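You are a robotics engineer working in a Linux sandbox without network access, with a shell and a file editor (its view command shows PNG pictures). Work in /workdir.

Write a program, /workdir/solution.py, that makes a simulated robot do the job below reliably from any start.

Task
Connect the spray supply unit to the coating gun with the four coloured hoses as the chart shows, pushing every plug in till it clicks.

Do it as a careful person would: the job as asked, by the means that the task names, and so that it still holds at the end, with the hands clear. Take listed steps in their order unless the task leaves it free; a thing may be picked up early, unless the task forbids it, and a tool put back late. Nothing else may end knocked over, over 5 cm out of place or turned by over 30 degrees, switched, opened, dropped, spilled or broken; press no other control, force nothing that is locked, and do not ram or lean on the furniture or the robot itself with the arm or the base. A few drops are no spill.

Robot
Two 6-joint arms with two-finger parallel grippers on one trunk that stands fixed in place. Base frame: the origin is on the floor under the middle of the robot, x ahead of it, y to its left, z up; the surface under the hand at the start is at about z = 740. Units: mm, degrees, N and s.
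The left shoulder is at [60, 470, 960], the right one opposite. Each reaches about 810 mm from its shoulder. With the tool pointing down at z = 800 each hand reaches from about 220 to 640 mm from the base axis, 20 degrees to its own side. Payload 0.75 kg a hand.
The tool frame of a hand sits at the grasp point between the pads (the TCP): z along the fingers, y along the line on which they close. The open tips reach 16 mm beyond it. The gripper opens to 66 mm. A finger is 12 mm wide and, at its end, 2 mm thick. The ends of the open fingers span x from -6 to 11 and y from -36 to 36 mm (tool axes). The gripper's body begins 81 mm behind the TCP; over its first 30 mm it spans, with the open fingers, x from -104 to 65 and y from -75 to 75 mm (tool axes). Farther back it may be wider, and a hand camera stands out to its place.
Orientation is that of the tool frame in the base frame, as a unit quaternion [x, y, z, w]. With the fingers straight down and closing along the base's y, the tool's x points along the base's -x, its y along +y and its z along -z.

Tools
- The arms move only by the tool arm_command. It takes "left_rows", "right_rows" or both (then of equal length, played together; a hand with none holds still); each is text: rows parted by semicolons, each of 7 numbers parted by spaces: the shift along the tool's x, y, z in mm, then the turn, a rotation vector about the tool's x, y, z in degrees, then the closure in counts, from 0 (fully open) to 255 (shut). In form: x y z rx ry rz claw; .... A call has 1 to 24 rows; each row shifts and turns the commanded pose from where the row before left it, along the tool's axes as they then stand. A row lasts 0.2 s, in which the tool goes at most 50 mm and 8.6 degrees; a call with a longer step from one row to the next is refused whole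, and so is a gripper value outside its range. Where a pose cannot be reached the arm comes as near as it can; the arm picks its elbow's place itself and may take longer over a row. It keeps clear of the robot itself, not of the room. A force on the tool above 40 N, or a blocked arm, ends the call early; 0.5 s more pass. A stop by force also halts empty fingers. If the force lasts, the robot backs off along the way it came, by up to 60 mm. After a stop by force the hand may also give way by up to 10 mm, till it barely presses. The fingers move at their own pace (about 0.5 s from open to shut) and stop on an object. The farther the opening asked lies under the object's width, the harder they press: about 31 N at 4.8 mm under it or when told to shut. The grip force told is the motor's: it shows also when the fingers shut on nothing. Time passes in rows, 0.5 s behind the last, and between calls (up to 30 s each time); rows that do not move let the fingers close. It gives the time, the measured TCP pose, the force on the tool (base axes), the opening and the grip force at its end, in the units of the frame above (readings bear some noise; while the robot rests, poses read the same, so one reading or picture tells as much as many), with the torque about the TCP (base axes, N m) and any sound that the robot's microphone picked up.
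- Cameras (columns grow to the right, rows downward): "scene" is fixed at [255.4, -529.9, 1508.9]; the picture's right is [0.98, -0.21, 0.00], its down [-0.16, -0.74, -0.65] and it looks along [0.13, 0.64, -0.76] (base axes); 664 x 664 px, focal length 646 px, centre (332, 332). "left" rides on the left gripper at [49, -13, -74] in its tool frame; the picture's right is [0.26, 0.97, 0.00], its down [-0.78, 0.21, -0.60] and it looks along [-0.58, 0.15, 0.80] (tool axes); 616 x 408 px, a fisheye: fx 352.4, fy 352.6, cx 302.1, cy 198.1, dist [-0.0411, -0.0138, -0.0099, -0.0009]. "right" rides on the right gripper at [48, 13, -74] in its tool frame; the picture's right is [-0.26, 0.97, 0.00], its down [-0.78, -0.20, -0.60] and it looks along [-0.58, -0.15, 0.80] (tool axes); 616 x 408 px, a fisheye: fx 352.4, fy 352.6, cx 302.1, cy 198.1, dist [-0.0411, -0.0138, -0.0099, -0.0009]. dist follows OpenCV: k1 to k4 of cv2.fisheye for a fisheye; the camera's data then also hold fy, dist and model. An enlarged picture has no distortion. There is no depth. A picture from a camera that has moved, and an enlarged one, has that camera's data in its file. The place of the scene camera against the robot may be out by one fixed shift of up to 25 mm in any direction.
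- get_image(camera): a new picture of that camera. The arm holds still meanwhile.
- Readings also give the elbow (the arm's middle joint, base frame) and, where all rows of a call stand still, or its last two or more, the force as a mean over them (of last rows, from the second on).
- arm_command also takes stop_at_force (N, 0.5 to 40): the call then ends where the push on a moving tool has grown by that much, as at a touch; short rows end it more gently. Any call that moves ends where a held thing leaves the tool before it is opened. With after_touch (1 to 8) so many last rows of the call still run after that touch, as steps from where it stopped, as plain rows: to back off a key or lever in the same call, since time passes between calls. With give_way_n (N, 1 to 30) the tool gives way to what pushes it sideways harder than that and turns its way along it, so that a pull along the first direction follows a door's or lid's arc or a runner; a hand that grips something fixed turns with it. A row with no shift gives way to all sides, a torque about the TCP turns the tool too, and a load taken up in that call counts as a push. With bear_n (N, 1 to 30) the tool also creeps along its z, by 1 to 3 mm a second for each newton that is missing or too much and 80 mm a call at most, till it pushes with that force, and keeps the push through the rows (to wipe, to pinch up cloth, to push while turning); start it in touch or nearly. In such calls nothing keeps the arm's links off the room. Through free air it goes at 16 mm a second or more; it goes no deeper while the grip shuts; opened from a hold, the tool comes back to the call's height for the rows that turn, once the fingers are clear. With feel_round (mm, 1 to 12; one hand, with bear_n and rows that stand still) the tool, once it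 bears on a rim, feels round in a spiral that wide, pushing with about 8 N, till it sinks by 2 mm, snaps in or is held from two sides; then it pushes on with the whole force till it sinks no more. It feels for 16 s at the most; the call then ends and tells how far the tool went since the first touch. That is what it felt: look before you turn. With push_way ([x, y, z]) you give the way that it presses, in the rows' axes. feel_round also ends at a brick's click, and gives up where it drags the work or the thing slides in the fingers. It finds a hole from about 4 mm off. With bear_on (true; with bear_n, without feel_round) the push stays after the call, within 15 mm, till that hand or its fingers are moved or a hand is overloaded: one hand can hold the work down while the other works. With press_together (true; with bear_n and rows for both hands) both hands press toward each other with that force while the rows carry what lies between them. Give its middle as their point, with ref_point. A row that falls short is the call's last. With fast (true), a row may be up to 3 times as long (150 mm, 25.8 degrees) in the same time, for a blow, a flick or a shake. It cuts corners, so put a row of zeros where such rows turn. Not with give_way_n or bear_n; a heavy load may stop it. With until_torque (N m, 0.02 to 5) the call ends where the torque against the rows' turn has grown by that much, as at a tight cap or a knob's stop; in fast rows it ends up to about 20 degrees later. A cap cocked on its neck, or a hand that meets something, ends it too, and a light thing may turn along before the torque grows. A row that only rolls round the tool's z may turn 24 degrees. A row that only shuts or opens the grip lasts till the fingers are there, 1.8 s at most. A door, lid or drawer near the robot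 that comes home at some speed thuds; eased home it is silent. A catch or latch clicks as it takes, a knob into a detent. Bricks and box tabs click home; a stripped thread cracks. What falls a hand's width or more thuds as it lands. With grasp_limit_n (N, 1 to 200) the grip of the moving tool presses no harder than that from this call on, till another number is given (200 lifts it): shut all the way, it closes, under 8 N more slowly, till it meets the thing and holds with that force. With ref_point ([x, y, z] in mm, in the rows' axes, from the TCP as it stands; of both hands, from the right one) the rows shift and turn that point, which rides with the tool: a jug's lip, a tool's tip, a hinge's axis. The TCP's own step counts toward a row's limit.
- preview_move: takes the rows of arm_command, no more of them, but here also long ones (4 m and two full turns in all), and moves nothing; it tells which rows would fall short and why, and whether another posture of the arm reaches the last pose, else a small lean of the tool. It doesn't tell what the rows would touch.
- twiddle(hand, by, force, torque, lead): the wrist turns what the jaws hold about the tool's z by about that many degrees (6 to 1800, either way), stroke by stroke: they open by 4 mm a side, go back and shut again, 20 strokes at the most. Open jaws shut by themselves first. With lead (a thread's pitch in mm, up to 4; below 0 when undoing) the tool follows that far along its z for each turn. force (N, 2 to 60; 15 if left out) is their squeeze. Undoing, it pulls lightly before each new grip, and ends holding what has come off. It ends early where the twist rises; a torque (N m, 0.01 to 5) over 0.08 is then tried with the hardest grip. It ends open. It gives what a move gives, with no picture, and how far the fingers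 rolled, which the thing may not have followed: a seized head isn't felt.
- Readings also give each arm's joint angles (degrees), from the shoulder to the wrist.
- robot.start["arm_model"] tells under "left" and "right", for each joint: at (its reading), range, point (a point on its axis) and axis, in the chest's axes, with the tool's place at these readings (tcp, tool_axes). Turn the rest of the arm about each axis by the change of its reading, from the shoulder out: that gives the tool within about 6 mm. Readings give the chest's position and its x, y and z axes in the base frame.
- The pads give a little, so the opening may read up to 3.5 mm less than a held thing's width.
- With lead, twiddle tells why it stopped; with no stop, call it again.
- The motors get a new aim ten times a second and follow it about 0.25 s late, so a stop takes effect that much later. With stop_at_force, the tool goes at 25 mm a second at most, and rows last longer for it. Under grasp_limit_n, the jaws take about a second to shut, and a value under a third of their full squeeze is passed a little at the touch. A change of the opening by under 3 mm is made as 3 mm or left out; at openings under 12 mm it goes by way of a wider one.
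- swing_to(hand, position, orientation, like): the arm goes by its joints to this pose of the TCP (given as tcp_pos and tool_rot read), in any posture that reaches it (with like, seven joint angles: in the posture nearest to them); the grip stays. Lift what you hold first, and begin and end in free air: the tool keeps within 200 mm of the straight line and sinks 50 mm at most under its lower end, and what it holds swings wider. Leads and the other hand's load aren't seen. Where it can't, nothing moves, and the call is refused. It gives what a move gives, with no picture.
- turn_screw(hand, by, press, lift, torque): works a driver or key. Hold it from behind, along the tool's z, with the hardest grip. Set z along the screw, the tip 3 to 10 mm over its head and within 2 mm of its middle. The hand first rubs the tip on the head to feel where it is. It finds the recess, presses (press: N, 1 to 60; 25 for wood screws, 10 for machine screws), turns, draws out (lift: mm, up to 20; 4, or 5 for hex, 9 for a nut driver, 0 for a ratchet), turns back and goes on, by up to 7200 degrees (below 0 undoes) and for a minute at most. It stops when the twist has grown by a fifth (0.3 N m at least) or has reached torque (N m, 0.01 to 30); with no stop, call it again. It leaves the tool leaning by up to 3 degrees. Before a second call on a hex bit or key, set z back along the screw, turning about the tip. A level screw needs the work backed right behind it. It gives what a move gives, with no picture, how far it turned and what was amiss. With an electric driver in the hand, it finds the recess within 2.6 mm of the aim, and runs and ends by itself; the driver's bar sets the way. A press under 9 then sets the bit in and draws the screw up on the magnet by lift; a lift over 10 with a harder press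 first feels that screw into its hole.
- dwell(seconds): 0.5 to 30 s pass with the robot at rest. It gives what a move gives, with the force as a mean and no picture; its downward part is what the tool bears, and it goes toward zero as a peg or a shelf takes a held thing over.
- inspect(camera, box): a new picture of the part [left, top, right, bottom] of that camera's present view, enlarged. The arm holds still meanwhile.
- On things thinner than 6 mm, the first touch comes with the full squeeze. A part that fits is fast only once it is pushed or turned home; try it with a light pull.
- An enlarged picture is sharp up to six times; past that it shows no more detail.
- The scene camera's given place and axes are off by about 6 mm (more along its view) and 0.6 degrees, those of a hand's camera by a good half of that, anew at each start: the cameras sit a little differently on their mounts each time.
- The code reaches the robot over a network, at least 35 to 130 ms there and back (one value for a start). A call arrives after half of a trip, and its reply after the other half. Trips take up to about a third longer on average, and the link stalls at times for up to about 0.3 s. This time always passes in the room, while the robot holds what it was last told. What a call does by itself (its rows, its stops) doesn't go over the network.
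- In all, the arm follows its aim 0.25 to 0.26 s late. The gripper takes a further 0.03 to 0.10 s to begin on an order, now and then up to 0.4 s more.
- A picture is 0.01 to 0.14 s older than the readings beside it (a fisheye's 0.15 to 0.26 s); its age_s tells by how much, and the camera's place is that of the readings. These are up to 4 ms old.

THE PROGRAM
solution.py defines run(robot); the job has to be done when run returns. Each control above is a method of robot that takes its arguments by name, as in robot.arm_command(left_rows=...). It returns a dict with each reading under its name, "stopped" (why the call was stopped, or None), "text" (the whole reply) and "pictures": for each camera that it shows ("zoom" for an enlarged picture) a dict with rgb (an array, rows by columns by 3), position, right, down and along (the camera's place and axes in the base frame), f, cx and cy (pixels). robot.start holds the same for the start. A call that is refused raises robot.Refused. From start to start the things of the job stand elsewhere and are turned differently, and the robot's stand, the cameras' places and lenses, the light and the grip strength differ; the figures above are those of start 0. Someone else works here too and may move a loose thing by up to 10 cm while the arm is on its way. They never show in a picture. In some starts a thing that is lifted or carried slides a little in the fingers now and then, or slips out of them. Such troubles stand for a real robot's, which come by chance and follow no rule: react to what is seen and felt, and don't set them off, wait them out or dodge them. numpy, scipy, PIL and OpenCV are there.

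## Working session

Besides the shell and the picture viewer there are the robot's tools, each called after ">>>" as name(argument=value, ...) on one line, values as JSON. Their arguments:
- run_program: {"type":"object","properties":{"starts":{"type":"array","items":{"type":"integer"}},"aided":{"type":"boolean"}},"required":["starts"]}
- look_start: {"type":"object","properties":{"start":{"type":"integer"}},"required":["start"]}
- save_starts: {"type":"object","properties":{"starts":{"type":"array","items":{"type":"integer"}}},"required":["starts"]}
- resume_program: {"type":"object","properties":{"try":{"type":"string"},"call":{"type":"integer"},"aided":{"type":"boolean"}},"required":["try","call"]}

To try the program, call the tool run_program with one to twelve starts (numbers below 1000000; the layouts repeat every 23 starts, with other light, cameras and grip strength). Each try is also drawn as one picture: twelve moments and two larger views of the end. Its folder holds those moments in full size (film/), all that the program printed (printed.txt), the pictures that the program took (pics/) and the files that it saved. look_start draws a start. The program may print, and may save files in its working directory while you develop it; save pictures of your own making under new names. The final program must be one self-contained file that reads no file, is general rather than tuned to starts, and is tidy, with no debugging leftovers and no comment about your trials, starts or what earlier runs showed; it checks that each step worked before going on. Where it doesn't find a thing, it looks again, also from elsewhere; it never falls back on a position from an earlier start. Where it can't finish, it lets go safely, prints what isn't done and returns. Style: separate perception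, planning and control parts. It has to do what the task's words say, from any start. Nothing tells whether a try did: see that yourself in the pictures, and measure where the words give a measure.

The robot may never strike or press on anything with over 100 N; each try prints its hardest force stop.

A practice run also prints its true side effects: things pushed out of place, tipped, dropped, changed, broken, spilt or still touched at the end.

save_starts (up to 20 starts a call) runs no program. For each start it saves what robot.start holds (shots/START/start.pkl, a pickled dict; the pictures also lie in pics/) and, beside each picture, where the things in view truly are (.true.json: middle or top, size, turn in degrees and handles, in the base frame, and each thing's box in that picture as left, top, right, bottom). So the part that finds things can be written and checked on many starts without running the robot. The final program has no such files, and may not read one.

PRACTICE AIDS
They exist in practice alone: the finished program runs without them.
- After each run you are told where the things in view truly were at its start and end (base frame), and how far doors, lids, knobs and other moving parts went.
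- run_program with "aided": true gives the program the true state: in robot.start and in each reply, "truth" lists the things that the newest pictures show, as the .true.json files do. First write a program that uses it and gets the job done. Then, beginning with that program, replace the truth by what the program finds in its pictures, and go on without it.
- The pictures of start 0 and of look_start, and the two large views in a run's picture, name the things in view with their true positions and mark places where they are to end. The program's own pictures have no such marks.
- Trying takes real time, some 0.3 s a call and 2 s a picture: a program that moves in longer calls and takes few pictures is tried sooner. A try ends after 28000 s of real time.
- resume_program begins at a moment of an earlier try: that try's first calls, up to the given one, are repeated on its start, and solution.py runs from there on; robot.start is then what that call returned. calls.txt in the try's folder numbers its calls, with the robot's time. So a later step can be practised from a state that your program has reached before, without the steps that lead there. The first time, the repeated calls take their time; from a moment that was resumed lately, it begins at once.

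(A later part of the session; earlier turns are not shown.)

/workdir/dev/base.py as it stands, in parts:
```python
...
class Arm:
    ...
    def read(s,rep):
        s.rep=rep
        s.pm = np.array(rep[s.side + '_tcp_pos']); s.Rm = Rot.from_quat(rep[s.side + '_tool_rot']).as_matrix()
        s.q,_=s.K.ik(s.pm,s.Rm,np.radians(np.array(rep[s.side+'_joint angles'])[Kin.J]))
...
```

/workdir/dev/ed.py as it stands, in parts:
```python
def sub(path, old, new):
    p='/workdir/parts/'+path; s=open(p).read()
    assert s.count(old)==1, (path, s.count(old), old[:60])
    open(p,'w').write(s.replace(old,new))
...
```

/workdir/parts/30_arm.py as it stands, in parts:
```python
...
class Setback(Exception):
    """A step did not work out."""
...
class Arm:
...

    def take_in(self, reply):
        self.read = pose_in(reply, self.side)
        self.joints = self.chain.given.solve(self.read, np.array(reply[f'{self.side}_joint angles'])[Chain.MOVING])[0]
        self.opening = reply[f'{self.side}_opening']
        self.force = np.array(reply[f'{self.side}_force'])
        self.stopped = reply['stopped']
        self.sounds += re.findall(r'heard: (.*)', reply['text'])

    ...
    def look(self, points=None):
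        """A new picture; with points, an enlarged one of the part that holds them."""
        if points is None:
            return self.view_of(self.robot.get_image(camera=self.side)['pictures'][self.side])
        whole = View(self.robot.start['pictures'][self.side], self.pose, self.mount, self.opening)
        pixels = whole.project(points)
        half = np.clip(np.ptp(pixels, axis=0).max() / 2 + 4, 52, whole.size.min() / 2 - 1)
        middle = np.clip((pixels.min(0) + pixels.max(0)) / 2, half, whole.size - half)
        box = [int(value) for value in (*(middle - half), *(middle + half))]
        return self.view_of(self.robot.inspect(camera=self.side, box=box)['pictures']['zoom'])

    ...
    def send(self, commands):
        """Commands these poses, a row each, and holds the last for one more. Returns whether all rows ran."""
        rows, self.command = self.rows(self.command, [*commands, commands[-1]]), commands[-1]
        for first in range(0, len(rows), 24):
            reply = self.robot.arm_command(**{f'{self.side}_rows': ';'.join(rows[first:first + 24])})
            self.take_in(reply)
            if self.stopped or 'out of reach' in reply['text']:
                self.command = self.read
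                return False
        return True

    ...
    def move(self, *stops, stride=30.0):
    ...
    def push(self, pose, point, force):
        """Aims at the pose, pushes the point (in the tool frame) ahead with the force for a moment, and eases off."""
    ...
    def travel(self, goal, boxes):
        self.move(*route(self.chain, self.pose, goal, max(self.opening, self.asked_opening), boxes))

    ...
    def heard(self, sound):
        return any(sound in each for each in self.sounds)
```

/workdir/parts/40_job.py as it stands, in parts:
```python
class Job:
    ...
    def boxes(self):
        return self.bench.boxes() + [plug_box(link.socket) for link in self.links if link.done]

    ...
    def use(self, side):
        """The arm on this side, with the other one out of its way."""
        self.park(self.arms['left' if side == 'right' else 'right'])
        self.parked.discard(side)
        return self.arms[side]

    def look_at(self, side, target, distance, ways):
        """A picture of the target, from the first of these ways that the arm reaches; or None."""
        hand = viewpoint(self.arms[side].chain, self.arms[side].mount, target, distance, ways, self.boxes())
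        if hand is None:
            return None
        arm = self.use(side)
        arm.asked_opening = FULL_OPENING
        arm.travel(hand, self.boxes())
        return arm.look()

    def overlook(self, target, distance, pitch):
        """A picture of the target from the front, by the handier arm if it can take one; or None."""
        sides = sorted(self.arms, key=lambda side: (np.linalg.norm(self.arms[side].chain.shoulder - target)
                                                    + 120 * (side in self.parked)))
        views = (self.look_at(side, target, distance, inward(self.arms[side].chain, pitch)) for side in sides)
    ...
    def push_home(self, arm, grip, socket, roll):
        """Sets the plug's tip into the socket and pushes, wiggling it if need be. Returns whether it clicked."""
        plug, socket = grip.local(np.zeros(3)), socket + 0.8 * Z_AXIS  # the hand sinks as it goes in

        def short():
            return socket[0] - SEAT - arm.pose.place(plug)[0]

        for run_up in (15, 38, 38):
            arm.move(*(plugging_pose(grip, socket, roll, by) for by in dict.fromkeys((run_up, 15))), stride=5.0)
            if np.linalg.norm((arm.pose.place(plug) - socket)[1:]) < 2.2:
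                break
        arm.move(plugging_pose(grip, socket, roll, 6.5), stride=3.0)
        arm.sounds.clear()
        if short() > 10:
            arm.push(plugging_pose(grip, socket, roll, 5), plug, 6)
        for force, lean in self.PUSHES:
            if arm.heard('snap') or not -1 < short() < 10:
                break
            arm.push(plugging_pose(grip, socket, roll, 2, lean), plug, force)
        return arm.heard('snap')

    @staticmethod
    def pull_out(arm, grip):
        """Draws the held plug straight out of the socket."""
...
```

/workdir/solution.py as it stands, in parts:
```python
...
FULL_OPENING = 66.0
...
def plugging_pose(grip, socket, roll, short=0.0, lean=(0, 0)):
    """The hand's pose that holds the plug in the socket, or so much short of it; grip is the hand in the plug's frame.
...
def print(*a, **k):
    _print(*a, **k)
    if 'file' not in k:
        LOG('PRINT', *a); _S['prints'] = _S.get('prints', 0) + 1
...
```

```bash
cd /workdir && cat parts/10_vision.py
```

```text
# ======================================================================================================
# Perception
# ======================================================================================================

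def ramp(value, low, high):
    return np.clip((value - low) / (high - low), 0, 1)


def sample(image, pixels):
    """The image's values at these pixels, which may come in an array of any shape."""
    flat = pixels.reshape(-1, 2).astype(np.float32)
    padded = np.resize(flat, (len(flat) // 1000 + 1, 1000, 2)) if len(flat) else np.zeros((1, 1, 2), np.float32)
    values = cv2.remap(image, padded, None, cv2.INTER_LINEAR, borderMode=cv2.BORDER_REPLICATE)
    return values.reshape(-1, *image.shape[2:])[:len(flat)].reshape(pixels.shape[:-1] + image.shape[2:])


def hidden_by(planes, eye, points):
    """Whether the line from the eye to each point passes through the convex body inside the planes."""
    normals, offsets = planes
    room = offsets - normals @ eye
    rate = (points - eye) @ normals.T
    at = room / np.where(np.abs(rate) < 1e-9, 1e-9, rate)
    return np.where(rate < 0, at, 0).max(-1).clip(0) < np.where(rate >= 0, at, 1).min(-1).clip(None, 1)


def finger_planes(opening, side, margin):
    """One finger as a wedge, in the tool frame; side is +1 or -1."""
    normals = np.array([[0, 0, 1], [0, -side, -0.105], [0, side, 0.46], [-1, 0, 0.39], [1, 0, 0.34], [0, 0, -1]])
    at_tip = np.array([0, -opening / 2, opening / 2 + 2, -TIP_X[0], TIP_X[1], TIP_Z + 62])
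    return normals, at_tip + normals[:, 2] * TIP_Z + margin


class View:
    """A picture of a hand camera, with the poses of that camera and of its hand."""

    def __init__(self, picture, hand, mount, opening, joints=None, cast=1.0):
        self.picture, self.hand, self.mount, self.opening = picture, hand, mount, opening
        self.joints, self.cast = joints, cast
        self.size = np.array(picture['rgb'].shape[1::-1])
        self.camera = hand @ mount
        self.eye = self.camera.p
        self.focal = np.array([picture['f'], picture.get('fy', picture['f'])])
        self.centre = np.array([picture['cx'], picture['cy']])
        self.bend = np.r_[picture['dist'][::-1], 1] if picture.get('model') == 'fisheye' else None

    def from_hand(self, hand):
        return View(self.picture, hand, self.mount, self.opening, self.joints, self.cast)

    def project(self, points):
        local = self.camera.local(points)
        if self.bend is None:
            return local[..., :2] / np.maximum(local[..., 2:], 1) * self.focal + self.centre
        angle = np.minimum(np.arctan2(np.hypot(local[..., :1], local[..., 1:2]), local[..., 2:]), 1.3)
        return unit_vector(local[..., :2]) * angle * np.polyval(self.bend, angle ** 2) * self.focal + self.centre

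    def ray(self, pixels):
        flat = (np.asarray(pixels, float) - self.centre) / self.focal
        angle = radius = np.linalg.norm(flat, axis=-1, keepdims=True)
        if self.bend is None:
            angle = np.arctan(radius)
        else:
            for _ in range(8):
                angle = np.minimum(radius / np.polyval(self.bend, angle ** 2), 1.3)
        return np.concatenate([unit_vector(flat) * np.sin(angle), np.cos(angle)], -1) @ self.camera.R.T

    def at_height(self, pixels, z):
        ray = self.ray(pixels)
        return self.eye + ray * (z - self.eye[2]) / np.minimum(ray[..., 2:], -1e-3)

    def scale(self, point):
        """Pixels to a millimetre at the point."""
        return self.focal[0] / np.linalg.norm(point - self.eye)

    def shows(self, points, boxes=(), margin=1.0):
        """Whether each point is in the picture, and not behind a finger or one of the boxes."""
        pixels = self.project(points)
        seen = ((pixels > 2) & (pixels < self.size - 3)).all(-1)
        for side in (1, -1):
            seen &= ~hidden_by(finger_planes(self.opening, side, margin), self.mount.p, self.hand.local(points))
        for box in boxes:
            seen &= ~hidden_by(box.planes(), self.eye, points)
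        return seen

    @cached_property
    def rgb(self):
        balanced = np.minimum(self.picture['rgb'] / self.cast, 255 / np.max(self.cast))
        return cv2.GaussianBlur(balanced.astype(np.float32), (0, 0), 0.7)

    @cached_property
    def tone(self):
        return cv2.GaussianBlur(np.sqrt(self.picture['rgb'].astype(np.float32) / 255 + 0.02), (0, 0), 1.0)

    @cached_property
    def goldness(self):
        red, green, blue = cv2.split(self.rgb)
        return (np.minimum(red, green) - blue) / (green + 20)

    @cached_property
    def colours(self):
        """For each hose colour, how much each pixel looks like it, from 0 to 1. Brass counts as yellow."""
        red, green, blue = cv2.split(self.rgb)
        darkest = np.minimum(np.minimum(red, green), blue)
        glare = ramp(darkest, 105, 130)
        yellower, redder = np.minimum(red, green) - blue, red - np.maximum(green, blue)
        maps = {'yellow': np.maximum(ramp(self.goldness, 0.2, 0.42), glare * ramp(yellower, 30, 48))
                * ramp(green / (red + 1), 0.45, 0.6),
                'red': np.maximum(ramp(redder / (red + 20), 0.25, 0.42), glare * ramp(redder, 17, 30)),
                'blue': np.maximum(ramp((blue - np.maximum(green, 1.25 * red)) / (blue + 20), 0.1, 0.25),
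                                   glare * ramp(blue - red, 15, 27) * ramp(blue - green, 5, 15))}
        tint = 1 - darkest / (np.maximum(np.maximum(red, green), blue) + 1)
        size = int(np.clip(36 * self.focal[0] / (self.eye[2] - TABLE), 15, 401))
        ground = cv2.morphologyEx(darkest, cv2.MORPH_OPEN, np.ones((size, size), np.uint8))
        ground = np.maximum(ground, 0.75 * np.median(darkest[green > 1.12 * red + 3].tolist() or [80]))
        maps['white'] = (ramp(darkest / ground, 1.15, 1.45) * ramp(tint, 0.24, 0.15) * ramp(green / (red + 1), 1.2, 1.1)
                         * (1 - np.maximum(maps['red'], maps['blue'])))
        return maps


def colour_cast(view):
    """The camera's gain in each colour against green, from the grey of the fingers."""
    pixels = grid(*(np.arange(10, side - 10, 4) for side in view.size))
    grey = sample(view.rgb, pixels[~view.shows(view.eye + 300 * view.ray(pixels), margin=-3)]) + 1
    return np.median(grey / grey[:, 1:2], axis=0) ** 0.8


# ----- Fitting outlines to the edges in a picture

def line(start, end, count):
    """Points along a straight edge, clear of its ends, with their tangents."""
    start, end = np.asarray(start, float), np.asarray(end, float)
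    along = np.linspace(0.1, 0.9, count)[:, None]
    return np.hstack([start + along * (end - start), np.tile(unit_vector(end - start), (count, 1))])


def arc(centre, radius, first, second, angles):
    """Points along a circle, with their tangents."""
    cos, sin = np.cos(np.radians(angles))[:, None], np.sin(np.radians(angles))[:, None]
    return np.hstack([centre + radius * (cos * first + sin * second), cos * second - sin * first])


def projected_outline(view, pose, outline):
    pixels = view.project(pose.place(outline[:, :3]))
    along = unit_vector(view.project(pose.place(outline[:, :3] + 0.1 * outline[:, 3:])) - pixels)
    return pixels, along[..., ::-1] * [-1, 1]


def nearest_edges(image, pixels, normals, reach, faint):
    """How far along each normal the likeliest edge lies, in pixels, and its strength from 0 to 1."""
    steps = np.arange(-reach - 2, reach + 2.01, 0.5)
    tangents = normals[:, None, ::-1] * [1, -1]
    rows = pixels[:, None] + normals[:, None] * steps[:, None]
    values = sum(sample(image, rows + side * tangents) for side in (-2, 0, 2)) / 3
    rise = np.linalg.norm(values[:, 6:] - values[:, :-6], axis=2)
    offsets = (steps[6:] + steps[:-6])[1:-1] / 2
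    before, here, after = rise[:, :-2], rise[:, 1:-1], rise[:, 2:]
    strength = ((here >= before) & (here >= after)) * here ** 2 / (here ** 2 + faint ** 2)
    best = np.arange(len(pixels)), (strength * np.exp(-(offsets / reach) ** 2)).argmax(1)
    bend = np.minimum(before[best] - 2 * here[best] + after[best], -1e-6)
    return offsets[best[1]] + np.clip(0.25 * (before[best] - after[best]) / bend, -0.5, 0.5), strength[best]


def fit_outline(view, outline_at, prior, spread, change, reaches, faint=0.035):
    """Moves an outline onto the picture's edges.

    The pose is the prior after a change (see Pose.varied) whose parts are expected within spread.
    outline_at(pose) gives the edges that can be seen; reaches tells how far to look in each round, in mm.
    An edge with the contrast faint counts half. Returns the pose and the share of the outline that lies on edges.
    """
    change, spread = np.array(change, float), np.array(spread, float)
    scale = view.scale(prior.p)
    support = 0.0
    for reach in np.maximum(np.array(reaches) * scale, 1.5):
        outline = outline_at(prior.varied(change))
        if len(outline) < 12:
            return prior, 0.0
        pixels, normals = projected_outline(view, prior.varied(change), outline)
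        offsets, strength = nearest_edges(view.tone, pixels, normals, reach, faint)
        targets = pixels + normals * offsets[:, None]
        noise = max(reach / 4, 0.5)
        for _ in range(4):
            trials = prior.varied(change + np.vstack([np.zeros(6), 0.01 * np.eye(6)]))
            misses = ((view.project(trials.place(outline[:, :3])) - targets) * normals).sum(-1) / noise
            slopes = (misses[1:] - misses[0]) / 0.01
            weights = 0.5 * strength / (1 + misses[0] ** 2)
            change -= np.linalg.solve((slopes * weights) @ slopes.T + np.diag(spread ** -2),
                                      (slopes * weights) @ misses[0] + change / spread ** 2)
        support = np.mean(strength * np.exp(-(misses[0] * noise / max(0.15 * scale, 1.0)) ** 2))
    return prior.varied(change), support


# ----- The camera's place on the hand

def fingertip_outline(opening, side):
    """The edges of the fingertips that the camera sees; it sits on the side -side of the tool's y."""
    (front, back), half = TIP_X, opening / 2
    edges = [line((back, side * half, TIP_Z), (back + 6.3, side * half, TIP_Z - 20), 10),
             line((back, -side * (half + 1), TIP_Z), (back + 4.4, -side * (half + 2.4), TIP_Z - 14), 10)]
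    for y in (half, -half):
        edges += [line((back, y, TIP_Z), (front, y, TIP_Z), 8),
                  line((front, y, TIP_Z), (front - 2.8, y, TIP_Z - 14), 10)]
    return np.vstack(edges)


def measure_mount(views):
    """The camera's true pose in the tool frame, from where the open fingertips show in the views."""
    mount = views[0].mount
    outline = fingertip_outline(views[0].opening, -np.sign(mount.p[1]))
    own = [View(view.picture, Pose(np.zeros(3)), mount, view.opening) for view in views]
    shifts = grid(*[np.arange(-9, 9.1, 0.75)] * 3)
    normals = projected_outline(own[0], own[0].hand, outline)[1]
    pixels = own[0].project(outline[:, :3] + shifts[:, None])
    score = 0
    for view in own:
        rise = np.linalg.norm(sample(view.tone, pixels + 2 * normals) - sample(view.tone, pixels - 2 * normals), axis=-1)
        score = score + (rise / (rise + 0.05)).mean(1)
    start = np.r_[shifts[score.argmax()], 0, 0, 0]
    fits = [fit_outline(view, lambda pose: outline, view.hand, [4, 4, 4, 0.01, 0.01, 0.01], start, [1, 0.7, 0.5])
            for view in own]
    best = max(support for _, support in fits)
    return mount.shifted(-np.median([pose.p for pose, support in fits if support > 0.8 * best], axis=0))


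# ----- Sockets

def nothing(points):
    return np.zeros(points.shape[:-1], bool)


def find_rings(view, centre, half_size, hidden=nothing):
    """The brass rings of the sockets, as points in the upright plane through centre, the clearest first."""
    ys, zs = (np.arange(-half, half + 0.1) for half in half_size)
    points = centre + grid([0], ys, zs).reshape(len(ys), len(zs), 3)
    seen = view.shows(points) & ~hidden(points)
    pixels = view.project(points)
    gold, light = sample(view.goldness, pixels).clip(0, 0.6), sample(view.tone[..., 0], pixels)
    radius = np.hypot(*np.mgrid[-18:19, -18:19])

    def mean(image, inner, outer):
        kernel = ((radius >= inner) & (radius <= outer)).astype(np.float32)
        share, total = (cv2.filter2D(part.astype(np.float32), -1, kernel / kernel.sum(), borderType=cv2.BORDER_CONSTANT)
                        for part in (seen, image * seen))
        return total / np.maximum(share, 1e-3), share

    (hole, hole_seen), (ring, ring_seen) = mean(light, 0, 2.3), mean(light, 5.5, 9)
    score = (mean(gold, 5.5, 9)[0] - mean(gold, 14, 17)[0]) * (0.4 + ramp(hole / (ring + 0.01), 1, 0.5)) * (hole < 0.97 * ring)
    score = (score * (hole_seen > 0.5) * (ring_seen > 0.5)).astype(np.float32)
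    peaks = (score > 0.11) & (score == cv2.dilate(score, np.ones((25, 25), np.uint8)))
    return points[peaks][np.argsort(-score[peaks])]


def fit_ring(view, guess, radius, spread, hidden=nothing):
    """The middle of a socket's ring, ranged by its size, and how well the ring's outline fits."""
    circle = arc(np.zeros(3), radius, Y_AXIS, Z_AXIS, np.arange(0, 360, 3.0))

    def outline_at(pose):
        points = pose.place(circle[:, :3])
        return circle[view.shows(points) & ~hidden(points)]

    pose, support = fit_outline(view, outline_at, Pose(guess), [*spread, 1, 1, 0.1], np.zeros(6),
                                [2, 1.4, 1, 0.7, 0.6], faint=0.15)
    return pose.p, support


# ----- Plugs

def lying(place, heading):
    return Pose(np.array(place, float), turn([0, 0, heading]))


def round_plug(plug, margin):
    """The corners of a block round the plug."""
    return plug.place(grid([-1, 1], [-1, 1], [-1, 1]) * (np.array([PLUG_HALF, HEX_RADIUS, 0]) + margin * np.array([1, 1, 0.5])))


def behind_plug(view, plug):
    """A test for whether the plug hides points from the view."""
    half = np.array([PLUG_HALF - 4, HEX_RADIUS, HEX_RADIUS])
    planes = Box(-half - 8 * X_AXIS, half - 5 * X_AXIS).planes(0.7)
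    return lambda points: hidden_by(planes, plug.local(view.eye), plug.local(points))


def plug_match(view, colour, poses, boxes=()):
    """How well the picture's colours fit a plug in each of a stack of poses, from about 0 to 1."""
    axis, sight = poses.R[:, :, 0], unit_vector(poses.p - view.eye)
    side = np.cross(axis, sight)
    sin = np.linalg.norm(side, axis=1, keepdims=True).clip(0.25, 1)
    side, bulge = side / sin, np.sqrt(1 - sin ** 2) / sin
    from_behind = (axis * sight).sum(1, keepdims=True) > 0

    def seen_as(name, along, across):
        along = np.broadcast_to(along, (len(axis), np.shape(along)[-1]))
        points = (poses.p[:, None, None] + along[:, :, None, None] * axis[:, None, None]
                  + np.array(across)[:, None] * side[:, None, None]).reshape(len(axis), -1, 3)
        seen = view.shows(points, boxes, margin=0.5)
        values = sample(view.colours[name], view.project(points))
        return ((values * seen).sum(1) + 0.3) / (seen.sum(1) + 0.6), seen.mean(1)

    front = HEX_HALF + 6.5 * bulge
    rear = np.where(from_behind, -HEX_HALF + 7.5 * bulge, -HEX_HALF - 6.5 * bulge)
    body, shown = seen_as(colour, rear + 2 + np.linspace(0, 1, 6) * (front - rear - 4), [-5.5, -2.5, 0, 2.5, 5.5])
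    beside = seen_as(colour, np.linspace(-9, 11, 5), [-11.5, -10, 10, 11.5])[0]
    ahead = seen_as(colour, front + np.array([2.5, 5]) / sin, [-6, -4.5, 4.5, 6])[0]
    neck = seen_as(colour, np.minimum(rear, -HEX_HALF - 5 * bulge) - [5, 8], [-8.5, -7.5, 7.5, 8.5])[0]
    ferrule = seen_as('yellow', np.minimum(rear, -HEX_HALF + 3 * bulge) - [2.5, 4.5, 6.5], [-2.5, 0, 2.5])[0]
    hose = seen_as(colour, np.array([-27, -31, -35]), [-2, 0, 2])[0]
    return (body * (0.4 + 0.4 * ferrule + 0.2 * hose) - 0.4 * beside - 0.3 * ahead - 0.1 * neck) * ramp(shown, 0.3, 0.7)


def best_match(view, colour, prior, spread, boxes=(), rounds=5):
    """Narrows a random search round the prior. Returns the best change (see Pose.varied) and its match."""
    rng = np.random.default_rng(0)
    spread = np.array(spread, float)
    middle, width = np.zeros(6), spread
    for _ in range(rounds):
        changes = middle + width * rng.standard_normal((300, 6))
        scores = plug_match(view, colour, prior.varied(changes), boxes) - 0.01 * ((changes / spread) ** 2).sum(1)
        elite = changes[np.argsort(-scores)[:25]]
        middle, width = elite.mean(0), elite.std(0) + 0.08 * spread
    return middle, plug_match(view, colour, prior.varied(middle[None]), boxes)[0]


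def find_plugs(view, colour, boxes, area=lambda places: True):
    """The plugs of this colour that lie on the table in the area, roughly: (pose, match), the clearest first."""
    thickness = cv2.distanceTransform((view.colours[colour] > 0.5).astype(np.uint8), cv2.DIST_L2, 5)
    thickness = cv2.GaussianBlur(thickness, (0, 0), 1.5)
    pixels = np.argwhere((thickness > 2) & (thickness == cv2.dilate(thickness, np.ones((7, 7), np.uint8))))
    places = view.at_height(pixels[:, ::-1], TABLE + HEX_RADIUS)
    ranges = np.linalg.norm(places - view.eye, axis=1)
    radii = thickness[tuple(pixels.T)] * ranges / view.focal[0]
    likely = (radii > 4.6) & (radii < 15) & (ranges < 2 * (view.eye[2] - TABLE) + 60)
    likely &= view.shows(places, boxes) & area(places)
    starts = grid([-4, 0, 4], [-4, 0, 4], [0], np.arange(0, 360, 15), [0], [0])
    found, tried = [], []
    for place in places[likely][np.argsort(-radii[likely])]:
        if len(tried) == 10 or any(np.linalg.norm(place - other) < 12 for other in tried):
            continue
        tried.append(place)
        scores = plug_match(view, colour, Pose(place).varied(starts), boxes)
        if scores.max() > 0.3:
            prior = Pose(place).varied(starts[scores.argmax()])
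            change, match = best_match(view, colour, prior, [4, 3, 0.5, 10, 1, 0.1], boxes, rounds=4)
            found.append((prior.varied(change), match))
    found.sort(key=lambda plug: -plug[1])
    return [(pose, match) for k, (pose, match) in enumerate(found)
            if match > 0.55 and all(np.linalg.norm(pose.p - other.p) > 25 for other, _ in found[:k])]


def seated(socket):
    """The pose of a plug that is home in the socket."""
    return Pose(socket - SEAT * X_AXIS)


def find_in_socket(view, colour, socket, boxes):
    """Like find_plugs, for a plug that sticks in the socket, home or not."""
    prior = seated(socket - 3 * X_AXIS)
    change, match = best_match(view, colour, prior, [4, 3, 2, 4, 5, 0.1], boxes)
    return [(prior.varied(change), match)] if match > 0.55 and np.abs(change[:3]).max() < 11 else []


def plug_outline(view, pose):
    """The edges of the hexagon and of the ferrule's end that the view shows."""
    eye = pose.local(view.eye)
    angles = np.radians(np.arange(0, 360, 60))
    corners = HEX_RADIUS * np.c_[0 * angles, np.sin(angles), np.cos(angles)]
    middles = (corners + np.roll(corners, -1, 0)) / 2
    facing = ((eye - middles) * middles).sum(1) > 0
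    half = HEX_HALF * X_AXIS
    edges = []
    for k, corner in enumerate(corners):
        if facing[k] or facing[k - 1]:
            edges.append(line(corner - half, corner + half, 12))
        if facing[k]:
            edges += [line(corner + end, corners[(k + 1) % 6] + end, 7) for end in (half, -half)]
    up = unit_vector(eye * [0, 1, 1])
    edges.append(arc(-(PLUG_HALF - 0.4) * X_AXIS, FERRULE_END, up, np.cross(X_AXIS, up), np.linspace(-70, 70, 10)))
    edges = np.vstack(edges)
    return edges[view.shows(pose.place(edges[:, :3]), margin=0.4)]


def fit_plug(view, colour, prior, spread, boxes=()):
    """The exact pose of a plug near the prior, how well its edges fit and how well its colours do."""
    spread = np.r_[spread, 1e3]
    rough = best_match(view, colour, prior, np.r_[spread[:5], 0.1], boxes)[0]
    fits = []
    for start, roll in itertools.product((rough[:5], np.zeros(5)), (0, 15, 30, 45)):
        pose, support = fit_outline(view, lambda at: plug_outline(view, at), prior, spread, np.r_[start, roll],
                                    [2.5, 2, 1.4, 1, 0.6, 0.4])
        fits.append((pose, support, plug_match(view, colour, pose.varied(np.zeros((1, 6))), boxes)[0]))
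    return max(fits, key=lambda fit: fit[1] + 0.5 * fit[2])


def stand_out(view, colour, socket, boxes):
    """How far the plug in the socket stands out of its seat: infinite if the socket is empty, NaN if that is unclear."""
    fits = [fit_plug(view, colour, seated(socket - out * X_AXIS), [2.5, 2.5, 2, 2, 2], boxes) for out in (0, 4, 8)]
    plug, support, _ = max(fits, key=lambda fit: fit[1])
    if support > 0.45:
        return seated(socket).p[0] - view.at_height(view.project(plug.p), socket[2])[0]
    return np.inf if len(find_rings(view, socket, (20, 20))) else np.nan
```

```bash
cd /workdir && cat parts/11_chart.py parts/12_bench.py; cat dev/ed.py dev/mk.sh
```

```text
# ----- The chart

def rectangle(frame, size, step):
    """Rows of points over an upright rectangle round the frame's origin, in the order in which one reads."""
    ys, zs = (np.arange(side / 2, -side / 2 - 0.01, -step) for side in size)
    return frame.place(grid([0], ys, zs).reshape(len(ys), len(zs), 3).swapaxes(0, 1))


def label_points(socket, unit):
    """Points over the label above a socket."""
    return rectangle(Pose(socket + (13.5 + LABEL_SIZE[unit][1] / 2) * Z_AXIS), LABEL_SIZE[unit], 0.25)


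def printed(view, points):
    return sample(view.tone[..., 1], view.project(points))


def chart_bar(view, colour, around):
    """The left and the right end of what shows of the chart's bar in this colour; or None. The chart is near around."""
    points = rectangle(Pose(around, turn([0, CHART_LEAN, 0])), (800, 220), 2.0)
    pixels = view.project(points)
    paper = sample(view.tone, pixels).min(-1)
    coloured = (sample(view.colours[colour], pixels) > 0.5) & view.shows(points)
    count, parts = cv2.connectedComponents(coloured.astype(np.uint8))
    bars = {}
    for part in (parts == k for k in range(1, count)):
        if part.sum() > 80:
            spreads, axes = np.linalg.eigh(np.cov(points[part].T))
            thickness, length = np.sqrt(12 * spreads[1:].clip(0))
            beside = (np.roll(part, 5, 0) | np.roll(part, -5, 0)) & ~part
            if 6 < thickness < 20 and length > 3 * thickness and abs(axes[2, 2]) < 0.6:
                half = axes[:, 2] * np.sign(axes[1, 2]) * length / 2
                bars[length * np.median(paper[beside]) ** 4] = points[part].mean(0) + [half, -half]
    return bars[max(bars)] if bars else None


def chart_fields(view, unit, around):
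    """For each colour whose bar shows, points over the field that names its socket on the unit."""
    bars = {colour: chart_bar(view, colour, around) for colour in VIVID}
    bars = {colour: ends[::OUTWARD[unit]] for colour, ends in bars.items() if ends is not None}
    if not bars:
        return {}
    level = [end - view.at_height(view.project(other), end[2]) for end, other in bars.values()]
    way = unit_vector(sum(each * (each @ each) for each in level))
    board = turn([0, 0, -np.degrees(np.arctan(way[0] / way[1]))]) @ turn([0, CHART_LEAN, 0])
    offset = way * (FIELD_SIZE[unit][0] / 2 - 8) + 4 * Z_AXIS
    return {colour: rectangle(Pose(end + offset, board), FIELD_SIZE[unit], 0.5) for colour, (end, _) in bars.items()}


def likeness(print_on_chart, label):
    """How well the label, at whatever size, matches a part of the chart's print; up to 1."""
    chart, best = cv2.GaussianBlur(print_on_chart, (0, 0), 1.2), 0.0
    for scale, aspect in itertools.product(np.geomspace(0.45, 1.2, 21), (0.86, 0.93, 1, 1.07, 1.15)):
        sized = cv2.GaussianBlur(cv2.resize(label, None, fx=scale * aspect, fy=scale, interpolation=cv2.INTER_AREA), (0, 0), 1.0)
        if np.all(np.less(sized.shape, chart.shape)):
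            best = max(best, cv2.matchTemplate(chart, sized, cv2.TM_CCOEFF_NORMED).max())
    return best


def read_column(view, fields, labels):
    """For each hose colour, the index of the socket whose label the chart gives for it; None if that is unclear.

    The white bar hardly shows on the paper, so the white hose gets the socket that is left over.
    """
    scores = np.array([[likeness(printed(view, points), label) for label in labels] for points in fields.values()])
    indices, (second, best) = scores.argmax(1), np.sort(scores).T[-2:]
    if best.min() < 0.72 or (best - second).min() < 0.1 or len(set(indices)) < len(fields):
        return None
    return {**dict(zip(fields, indices)), 'white': (set(range(len(labels))) - set(indices)).pop()}


def clutter(view, colour, plug, boxes):
    """What else lies round a plug: points on the tops of the other hoses and plugs."""
    steps = np.arange(-64, 64.1, 1.0)
    level = lying([*plug.p[:2], plug.p[2] - 3], plug.heading)
    local = grid(steps, steps, [0]).reshape(len(steps), len(steps), 3)
    points = level.place(local)
    body = Box(np.array([-PLUG_HALF, -HEX_RADIUS, -HEX_RADIUS]), np.array([PLUG_HALF, HEX_RADIUS, HEX_RADIUS]))
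    seen = view.shows(points, boxes) & ~hidden_by(body.planes(1.0), plug.local(view.eye), plug.local(points))
    own_hose = (local[..., 0] < -15) & (np.abs(local[..., 1]) < 3 - 0.2 * local[..., 0])
    pixels = view.project(points)
    found = []
    for name, image in view.colours.items():
        covered = (sample(image, pixels) > 0.6) & seen & ~(own_hose & (name == colour))
        inside = cv2.distanceTransform(covered.astype(np.uint8), cv2.DIST_L2, 3)
        thick = cv2.dilate((inside > 6).astype(np.uint8), np.ones((9, 9), np.uint8))
        top = np.where(thick, np.minimum(6 + 2 * inside, 15), np.minimum(3 + 2 * inside, 7)) - 4.5
        found.append((points + top[..., None] * Z_AXIS)[::2, ::2][inside[::2, ::2] > 1.2])
    return np.vstack(found)


def hose_traces(view, points, boxes):
    """For each colour, how wide the hose shows in each row of points, and where its middle lies in that row."""
    pixels, seen = view.project(points), view.shows(points, boxes)
    traces = {}
    for colour, image in view.colours.items():
        covered = ((sample(image, pixels) > 0.5) & seen).astype(np.uint8)
        _, parts, sizes, _ = cv2.connectedComponentsWithStats(cv2.morphologyEx(covered, cv2.MORPH_OPEN, np.ones((2, 2))))
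        covered = (parts > 0) & (sizes[parts, cv2.CC_STAT_HEIGHT] > 25)
        widths = covered.sum(1)
        traces[colour] = widths, (covered * points[..., 0]).sum(1) / widths.clip(1)
    return traces


def crossings(view, middle, boxes):
    """Where loose hoses cross near the middle: the upper one's colour, the lower one's and the y of the place."""
    ys, xs = np.arange(-180, 181.0), np.arange(-145, 146.0)
    points = middle + grid(ys, xs, [5]).reshape(len(ys), len(xs), 3)[..., [1, 0, 2]]
    traces, found = hose_traces(view, points, boxes), []
    for upper, lower in itertools.permutations(traces, 2):
        (over, first), (under, second) = traces[upper], traces[lower]
        apart = np.flatnonzero((over > 4) & (under > 4) & (np.abs(np.abs(first - second) - 14) < 8))
        for a, b in zip(apart, apart[1:]):
            if (first - second)[a] * (first - second)[b] < 0 and over[a:b].min() > 3 > under[a:b].min():
                found.append((upper, lower, middle[1] + ys[(a + b) // 2]))
    return found


def socket_row(view, unit):
    """The longest row of the unit's sockets in the view, from left to right. The supply unit has the light face."""
    found = []
    for ahead in (140, 175, 220, 275, 340):
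        rings = find_rings(view, np.array([view.eye[0] + ahead, view.eye[1], SOCKET_Z]), (300, 80))
        found += [ring for ring in view.at_height(view.project(rings), SOCKET_Z)
                  if 0.8 < (ring[0] - view.eye[0]) / ahead < 1.25 and all(np.linalg.norm(ring - other) > 15 for other in found)]
    rings = []
    for ring in sorted(found, key=lambda point: -point[1]):
        light, beside = (np.median(sample(view.tone[..., 1], view.project(ring + grid([0], ys, [-2, 0, 2]))))
                         for ys in ([-7, 7], [-20, 20]))
        if (beside > 0.88 * light) == (unit == 'supply'):
            rings.append(ring)
    rows = []
    for ring in rings:
        row = next((row for row in rows if abs(row[-1][1] - ring[1] - SOCKET_PITCH) < 6
                    and abs(row[-1][0] - ring[0]) < 11), None)
        if row is None:
            rows.append([ring])
        else:
            row.append(ring)
    return np.array(max(rows, key=len, default=[]))


def known_rings(view, sockets):
    """Which of a row of sockets the view shows, and where."""
    rings = find_rings(view, sockets.mean(0), (115, 45))[:6]
    if not len(rings):
        return [], []
    offsets = (rings[:, None] - sockets).reshape(-1, 3)
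    gaps = np.linalg.norm(rings[:, None] - sockets - offsets[:, None, None], axis=-1)
    best = gaps[np.argmax((gaps < 6).sum((1, 2)) - np.linalg.norm(offsets, axis=1) / 40)]
    indices = np.flatnonzero(best.min(0) < 6)
    return indices, rings[best.argmin(0)[indices]]


def sharpened(view, rings, unit):
    """The rings' places after a fit of their outlines, where that fits."""
    fits = [fit_ring(view, ring, RING_RADIUS[unit], [6, 6, 6]) for ring in rings]
    return np.array([place if support > 0.4 else ring for ring, (place, support) in zip(rings, fits)])


class Bench:
    """Where the two units stand, and how each arm truly lies against its readings."""
    ERRORS = np.array([1.2, 0.8, 1.2, 3.5, 2, 2.5, 1.5, 1.5, 2, 0.35, 0.35, 0.35])  # see Chain.corrected

    def __init__(self, start):
        self.middles = {}
        self.chains = {side: Chain(start, side) for side in ('left', 'right')}
        self.sightings = []

    def socket(self, unit, index):
        return np.array([*self.middles[unit], SOCKET_Z]) + np.multiply.outer(1.5 - index, SOCKET_PITCH * Y_AXIS)

    def boxes(self):
        boxes = []
        for unit, (x, y) in self.middles.items():
            for set_back, height in ((0, UNIT_HEIGHT[unit]), UNIT_TOP_LOAD[unit]):
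                boxes.append(Box(np.array([x + set_back, y - UNIT_HALF_WIDTH + set_back, TABLE - 50]),
                                 np.array([x + UNIT_DEPTH, y + UNIT_HALF_WIDTH - set_back, TABLE + height])))
        return boxes

    def add_rings(self, side, view, unit, indices, rings):
        """Takes in some of a unit's rings as a hand saw them (all of them the first time), and fits everything anew."""
        self.middles.setdefault(unit, rings.mean(0)[:2])
        self.sightings.append((side, view, unit, np.array(indices), view.project(rings)))
        units, given = list(self.middles), [chain.given for chain in self.chains.values()]
        count = 2 * len(self.ERRORS)

        def misses(values):
            errors = values[:count].reshape(2, -1) * self.ERRORS
            self.chains = {chain.side: chain.corrected(error) for chain, error in zip(given, errors)}
            self.middles = dict(zip(units, values[count:].reshape(-1, 2)))
            parts = [values[:count], np.diff(values[count::2]) / 2]  # the units stand side by side
            for seen_by, seen, name, sockets, pixels in self.sightings:
                moved = seen.from_hand(self.chains[seen_by].forward(seen.joints)[0])
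                miss = moved.project(self.socket(name, sockets)) - pixels
                parts += [(miss - miss.mean(0)).ravel() / 0.5, miss.mean(0) / 0.9]
            return np.concatenate(parts)

        first = np.r_[np.zeros(count), np.ravel([self.middles[name] for name in units])]
        rough = least_squares(misses, first).x
        misses(least_squares(misses, rough, loss='soft_l1', f_scale=2.0).x)
def sub(path, old, new):
    p='/workdir/parts/'+path; s=open(p).read()
    assert s.count(old)==1, (path, s.count(old), old[:60])
    open(p,'w').write(s.replace(old,new))
def between(path, start, end, new):
    p='/workdir/parts/'+path; s=open(p).read()
    assert s.count(start)==1, (path, s.count(start), start[:60])
    a=s.index(start); b=s.index(end,a+len(start)) if end else len(s)
    open(p,'w').write(s[:a]+new+s[b:])
#!/bin/bash
cd /workdir
if [ "$1" = final ]; then cat parts/[0-8]*.py > solution.py; else cat parts/[0-9]*.py > solution.py; fi
python3 -m py_compile solution.py && wc -l solution.py
```

```bash
cd /workdir && rm -rf tmp/parts_036 && cp -r parts tmp/parts_036 && cd dev && python - <<'E'
from ed import *
sub('40_job.py','''        for run_up in (15, 38, 38):
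            arm.move(*(plugging_pose(grip, socket, roll, by) for by in dict.fromkeys((run_up, 15))), stride=5.0)
''','''        for stops in ((15,), (38, 15), (38, 15)):  # a new run-up lets the joints settle anew
            arm.move(*(plugging_pose(grip, socket, roll, by) for by in stops), stride=5.0)
''')
sub('40_job.py','''            arm.push(plugging_pose(grip, socket, roll, 2, lean), plug, force)
        return arm.heard('snap')
''','''            arm.push(plugging_pose(grip, socket, roll, 2, lean), plug, force)
        if arm.heard('snap') and short() > 1.5:  # the catch takes a little before the plug is right home
            arm.push(plugging_pose(grip, socket, roll), plug, 12)
        return arm.heard('snap')
''')
sub('40_job.py','''        arm = self.use(side)
        arm.asked_opening = FULL_OPENING
        arm.travel(hand, self.boxes())
        return arm.look()
''','''        try:
            arm = self.use(side)
            arm.asked_opening = FULL_OPENING
            arm.travel(hand, self.boxes())
        except Setback as setback:
            print(f'On the way to a picture, {setback}')
            return None
        return arm.look()
''')
sub('30_arm.py','''    def take_in(self, reply):
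''','''    def call(self, control, **arguments):
        try:
            return getattr(self.robot, control)(**arguments)
        except self.robot.Refused as refusal:
            raise Setback(f'the robot refused a call: {refusal}') from refusal

    def take_in(self, reply):
''')
sub('30_arm.py',"self.robot.get_image(camera=self.side)","self.call('get_image', camera=self.side)")
sub('30_arm.py',"self.robot.inspect(camera=self.side, box=box)","self.call('inspect', camera=self.side, box=box)")
sub('30_arm.py',"self.robot.arm_command(**{","self.call('arm_command', **{")
sub('30_arm.py','''        return not re.search(rf'row {len(rows)}\\b', self.robot.preview_move(**{f'{self.side}_rows': ';'.join(rows)})['text'])
''','''        reply = self.call('preview_move', **{f'{self.side}_rows': ';'.join(rows)})
        return not re.search(rf'row {len(rows)}\\b', reply['text'])
''')
sub('11_chart.py','''def clutter(view''','''# ----- Hoses

def clutter(view''') if 'def clutter' in open('../parts/11_chart.py').read() else sub('12_bench.py','''def clutter(view''','''# ----- Hoses

def clutter(view''')
f='11_chart.py' if 'def socket_row' in open('../parts/11_chart.py').read() else '12_bench.py'
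sub(f,'''def socket_row(view''','''# ----- The bench

def socket_row(view''')
E
cd .. && dev/mk.sh final && awk 'length>120 {print FILENAME": "FNR": "length": "$0}' parts/[0-8]*.py; python -m pyflakes solution.py 2>&1 | head
```

```text
1812 solution.py
parts/10_vision.py: 216: 121:         rise = np.linalg.norm(sample(view.tone, pixels + 2 * normals) - sample(view.tone, pixels - 2 * normals), axis=-1)
parts/10_vision.py: 247: 127:     score = (mean(gold, 5.5, 9)[0] - mean(gold, 14, 17)[0]) * (0.4 + ramp(hole / (ring + 0.01), 1, 0.5)) * (hole < 0.97 * ring)
parts/10_vision.py: 274: 128:     return plug.place(grid([-1, 1], [-1, 1], [-1, 1]) * (np.array([PLUG_HALF, HEX_RADIUS, 0]) + margin * np.array([1, 1, 0.5])))
parts/10_vision.py: 395: 121:     """How far the plug in the socket stands out of its seat: infinite if the socket is empty, NaN if that is unclear."""
parts/11_chart.py: 56: 129:         sized = cv2.GaussianBlur(cv2.resize(label, None, fx=scale * aspect, fy=scale, interpolation=cv2.INTER_AREA), (0, 0), 1.0)
parts/12_bench.py: 31: 121:         _, parts, sizes, _ = cv2.connectedComponentsWithStats(cv2.morphologyEx(covered, cv2.MORPH_OPEN, np.ones((2, 2))))
parts/12_bench.py: 60: 128:                   if 0.8 < (ring[0] - view.eye[0]) / ahead < 1.25 and all(np.linalg.norm(ring - other) > 15 for other in found)]
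parts/20_plan.py: 160: 124:         ends = [end.shifted(-unit_vector(end.R[:, 2] - Z_AXIS) * 1.03 * max(height - end.p[2], 0)) for end in (start, goal)]
parts/20_plan.py: 231: 135:                       + 2 * max((4.3 if grasp.on_hose else 6.8) - grasp.depth, 0) ** 2 + (grasp.opening < 25) + 2 * (grasp.skew == 180)
parts/20_plan.py: 272: 123:     costs = 0.0015 * leans ** 2 + 1.3 * chain.strain(hands) + 0.25 * np.clip(5 - clearance(hands, 24, boxes), 0, None) ** 2
parts/20_plan.py: 356: 122:             place = self.other.place * [1, 0, 1] + (self.place[1] - self.outward * (HOSE_LENGTH + 2 * PLUG_HALF)) * Y_AXIS
parts/20_plan.py: 389: 124:     """A cost for beginning a hose with this end. The other end is better pulled along than pushed, and left in the open."""
parts/20_plan.py: 397: 122:     """The link with the least lateness goes next. An end that is lifted from under a loose hose would drag that along."""
parts/20_plan.py: 417: 126:              + 0.1 * np.clip(beyond - max(link.beyond(plug.p), least + 40), 0, None) + 0.05 * np.clip(least - beyond, 0, None)
parts/40_job.py: 5: 124:     PUSHES = ((17, (0, 0)), (20, (0, 0)), (20, (2, 0)), (20, (0, 2)), (20, (0, -2)), (20, (-2, 0)), (24, (0, 0)))  # N, lean
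parts/40_job.py: 78: 121:             view = self.look_at(side, self.bench.socket(unit, 1.5), distance, inward(self.arms[side].chain, pitch, yaws))
parts/40_job.py: 92: 132:                 labels = {index: printed(view, area) for index, area in enumerate(areas) if view.shows(area).mean() > 0.98} | labels
parts/40_job.py: 119: 123:             found += [each for end in ends if end.tries for each in find_in_socket(view, colour, end.socket, self.boxes())]
parts/40_job.py: 140: 126:                         if (top.colour, link.colour, top.unit) == (upper, lower, link.unit) and link.beyond(y * Y_AXIS) > -60:
parts/40_job.py: 148: 121:                 target = targets.pop(np.argmin([min(abs(link.place[1] - y) for link in missing) for _, y, _ in targets]))
parts/40_job.py: 162: 121:         costs = {plan: plan.cost + extra + 2 * (plan.side in self.parked) + (0 if plan.plugs_in else 9 + 6 * link.shifts)
parts/40_job.py: 268: 125:         """Carries the plug to its socket. Returns the socket's place and the hold on the plug, as one picture shows them."""
parts/40_job.py: 364: 122:         arm, least = self.arms[plan.side], max(link.beyond(link.rest), link.beyond(link.place)) - 20 if only_shift else 60
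parts/40_job.py: 401: 126:                          self.bench.socket(unit, 1.5) + [-110, 130 * OUTWARD[unit], -50]) for unit, column in columns.items()]
parts/40_job.py: 434: 122:                 doubts = {link: count + (gaps[link] > limit) for link, count in doubts.items() if not gaps[link] <= limit}
python3.13: No module named pyflakes
```

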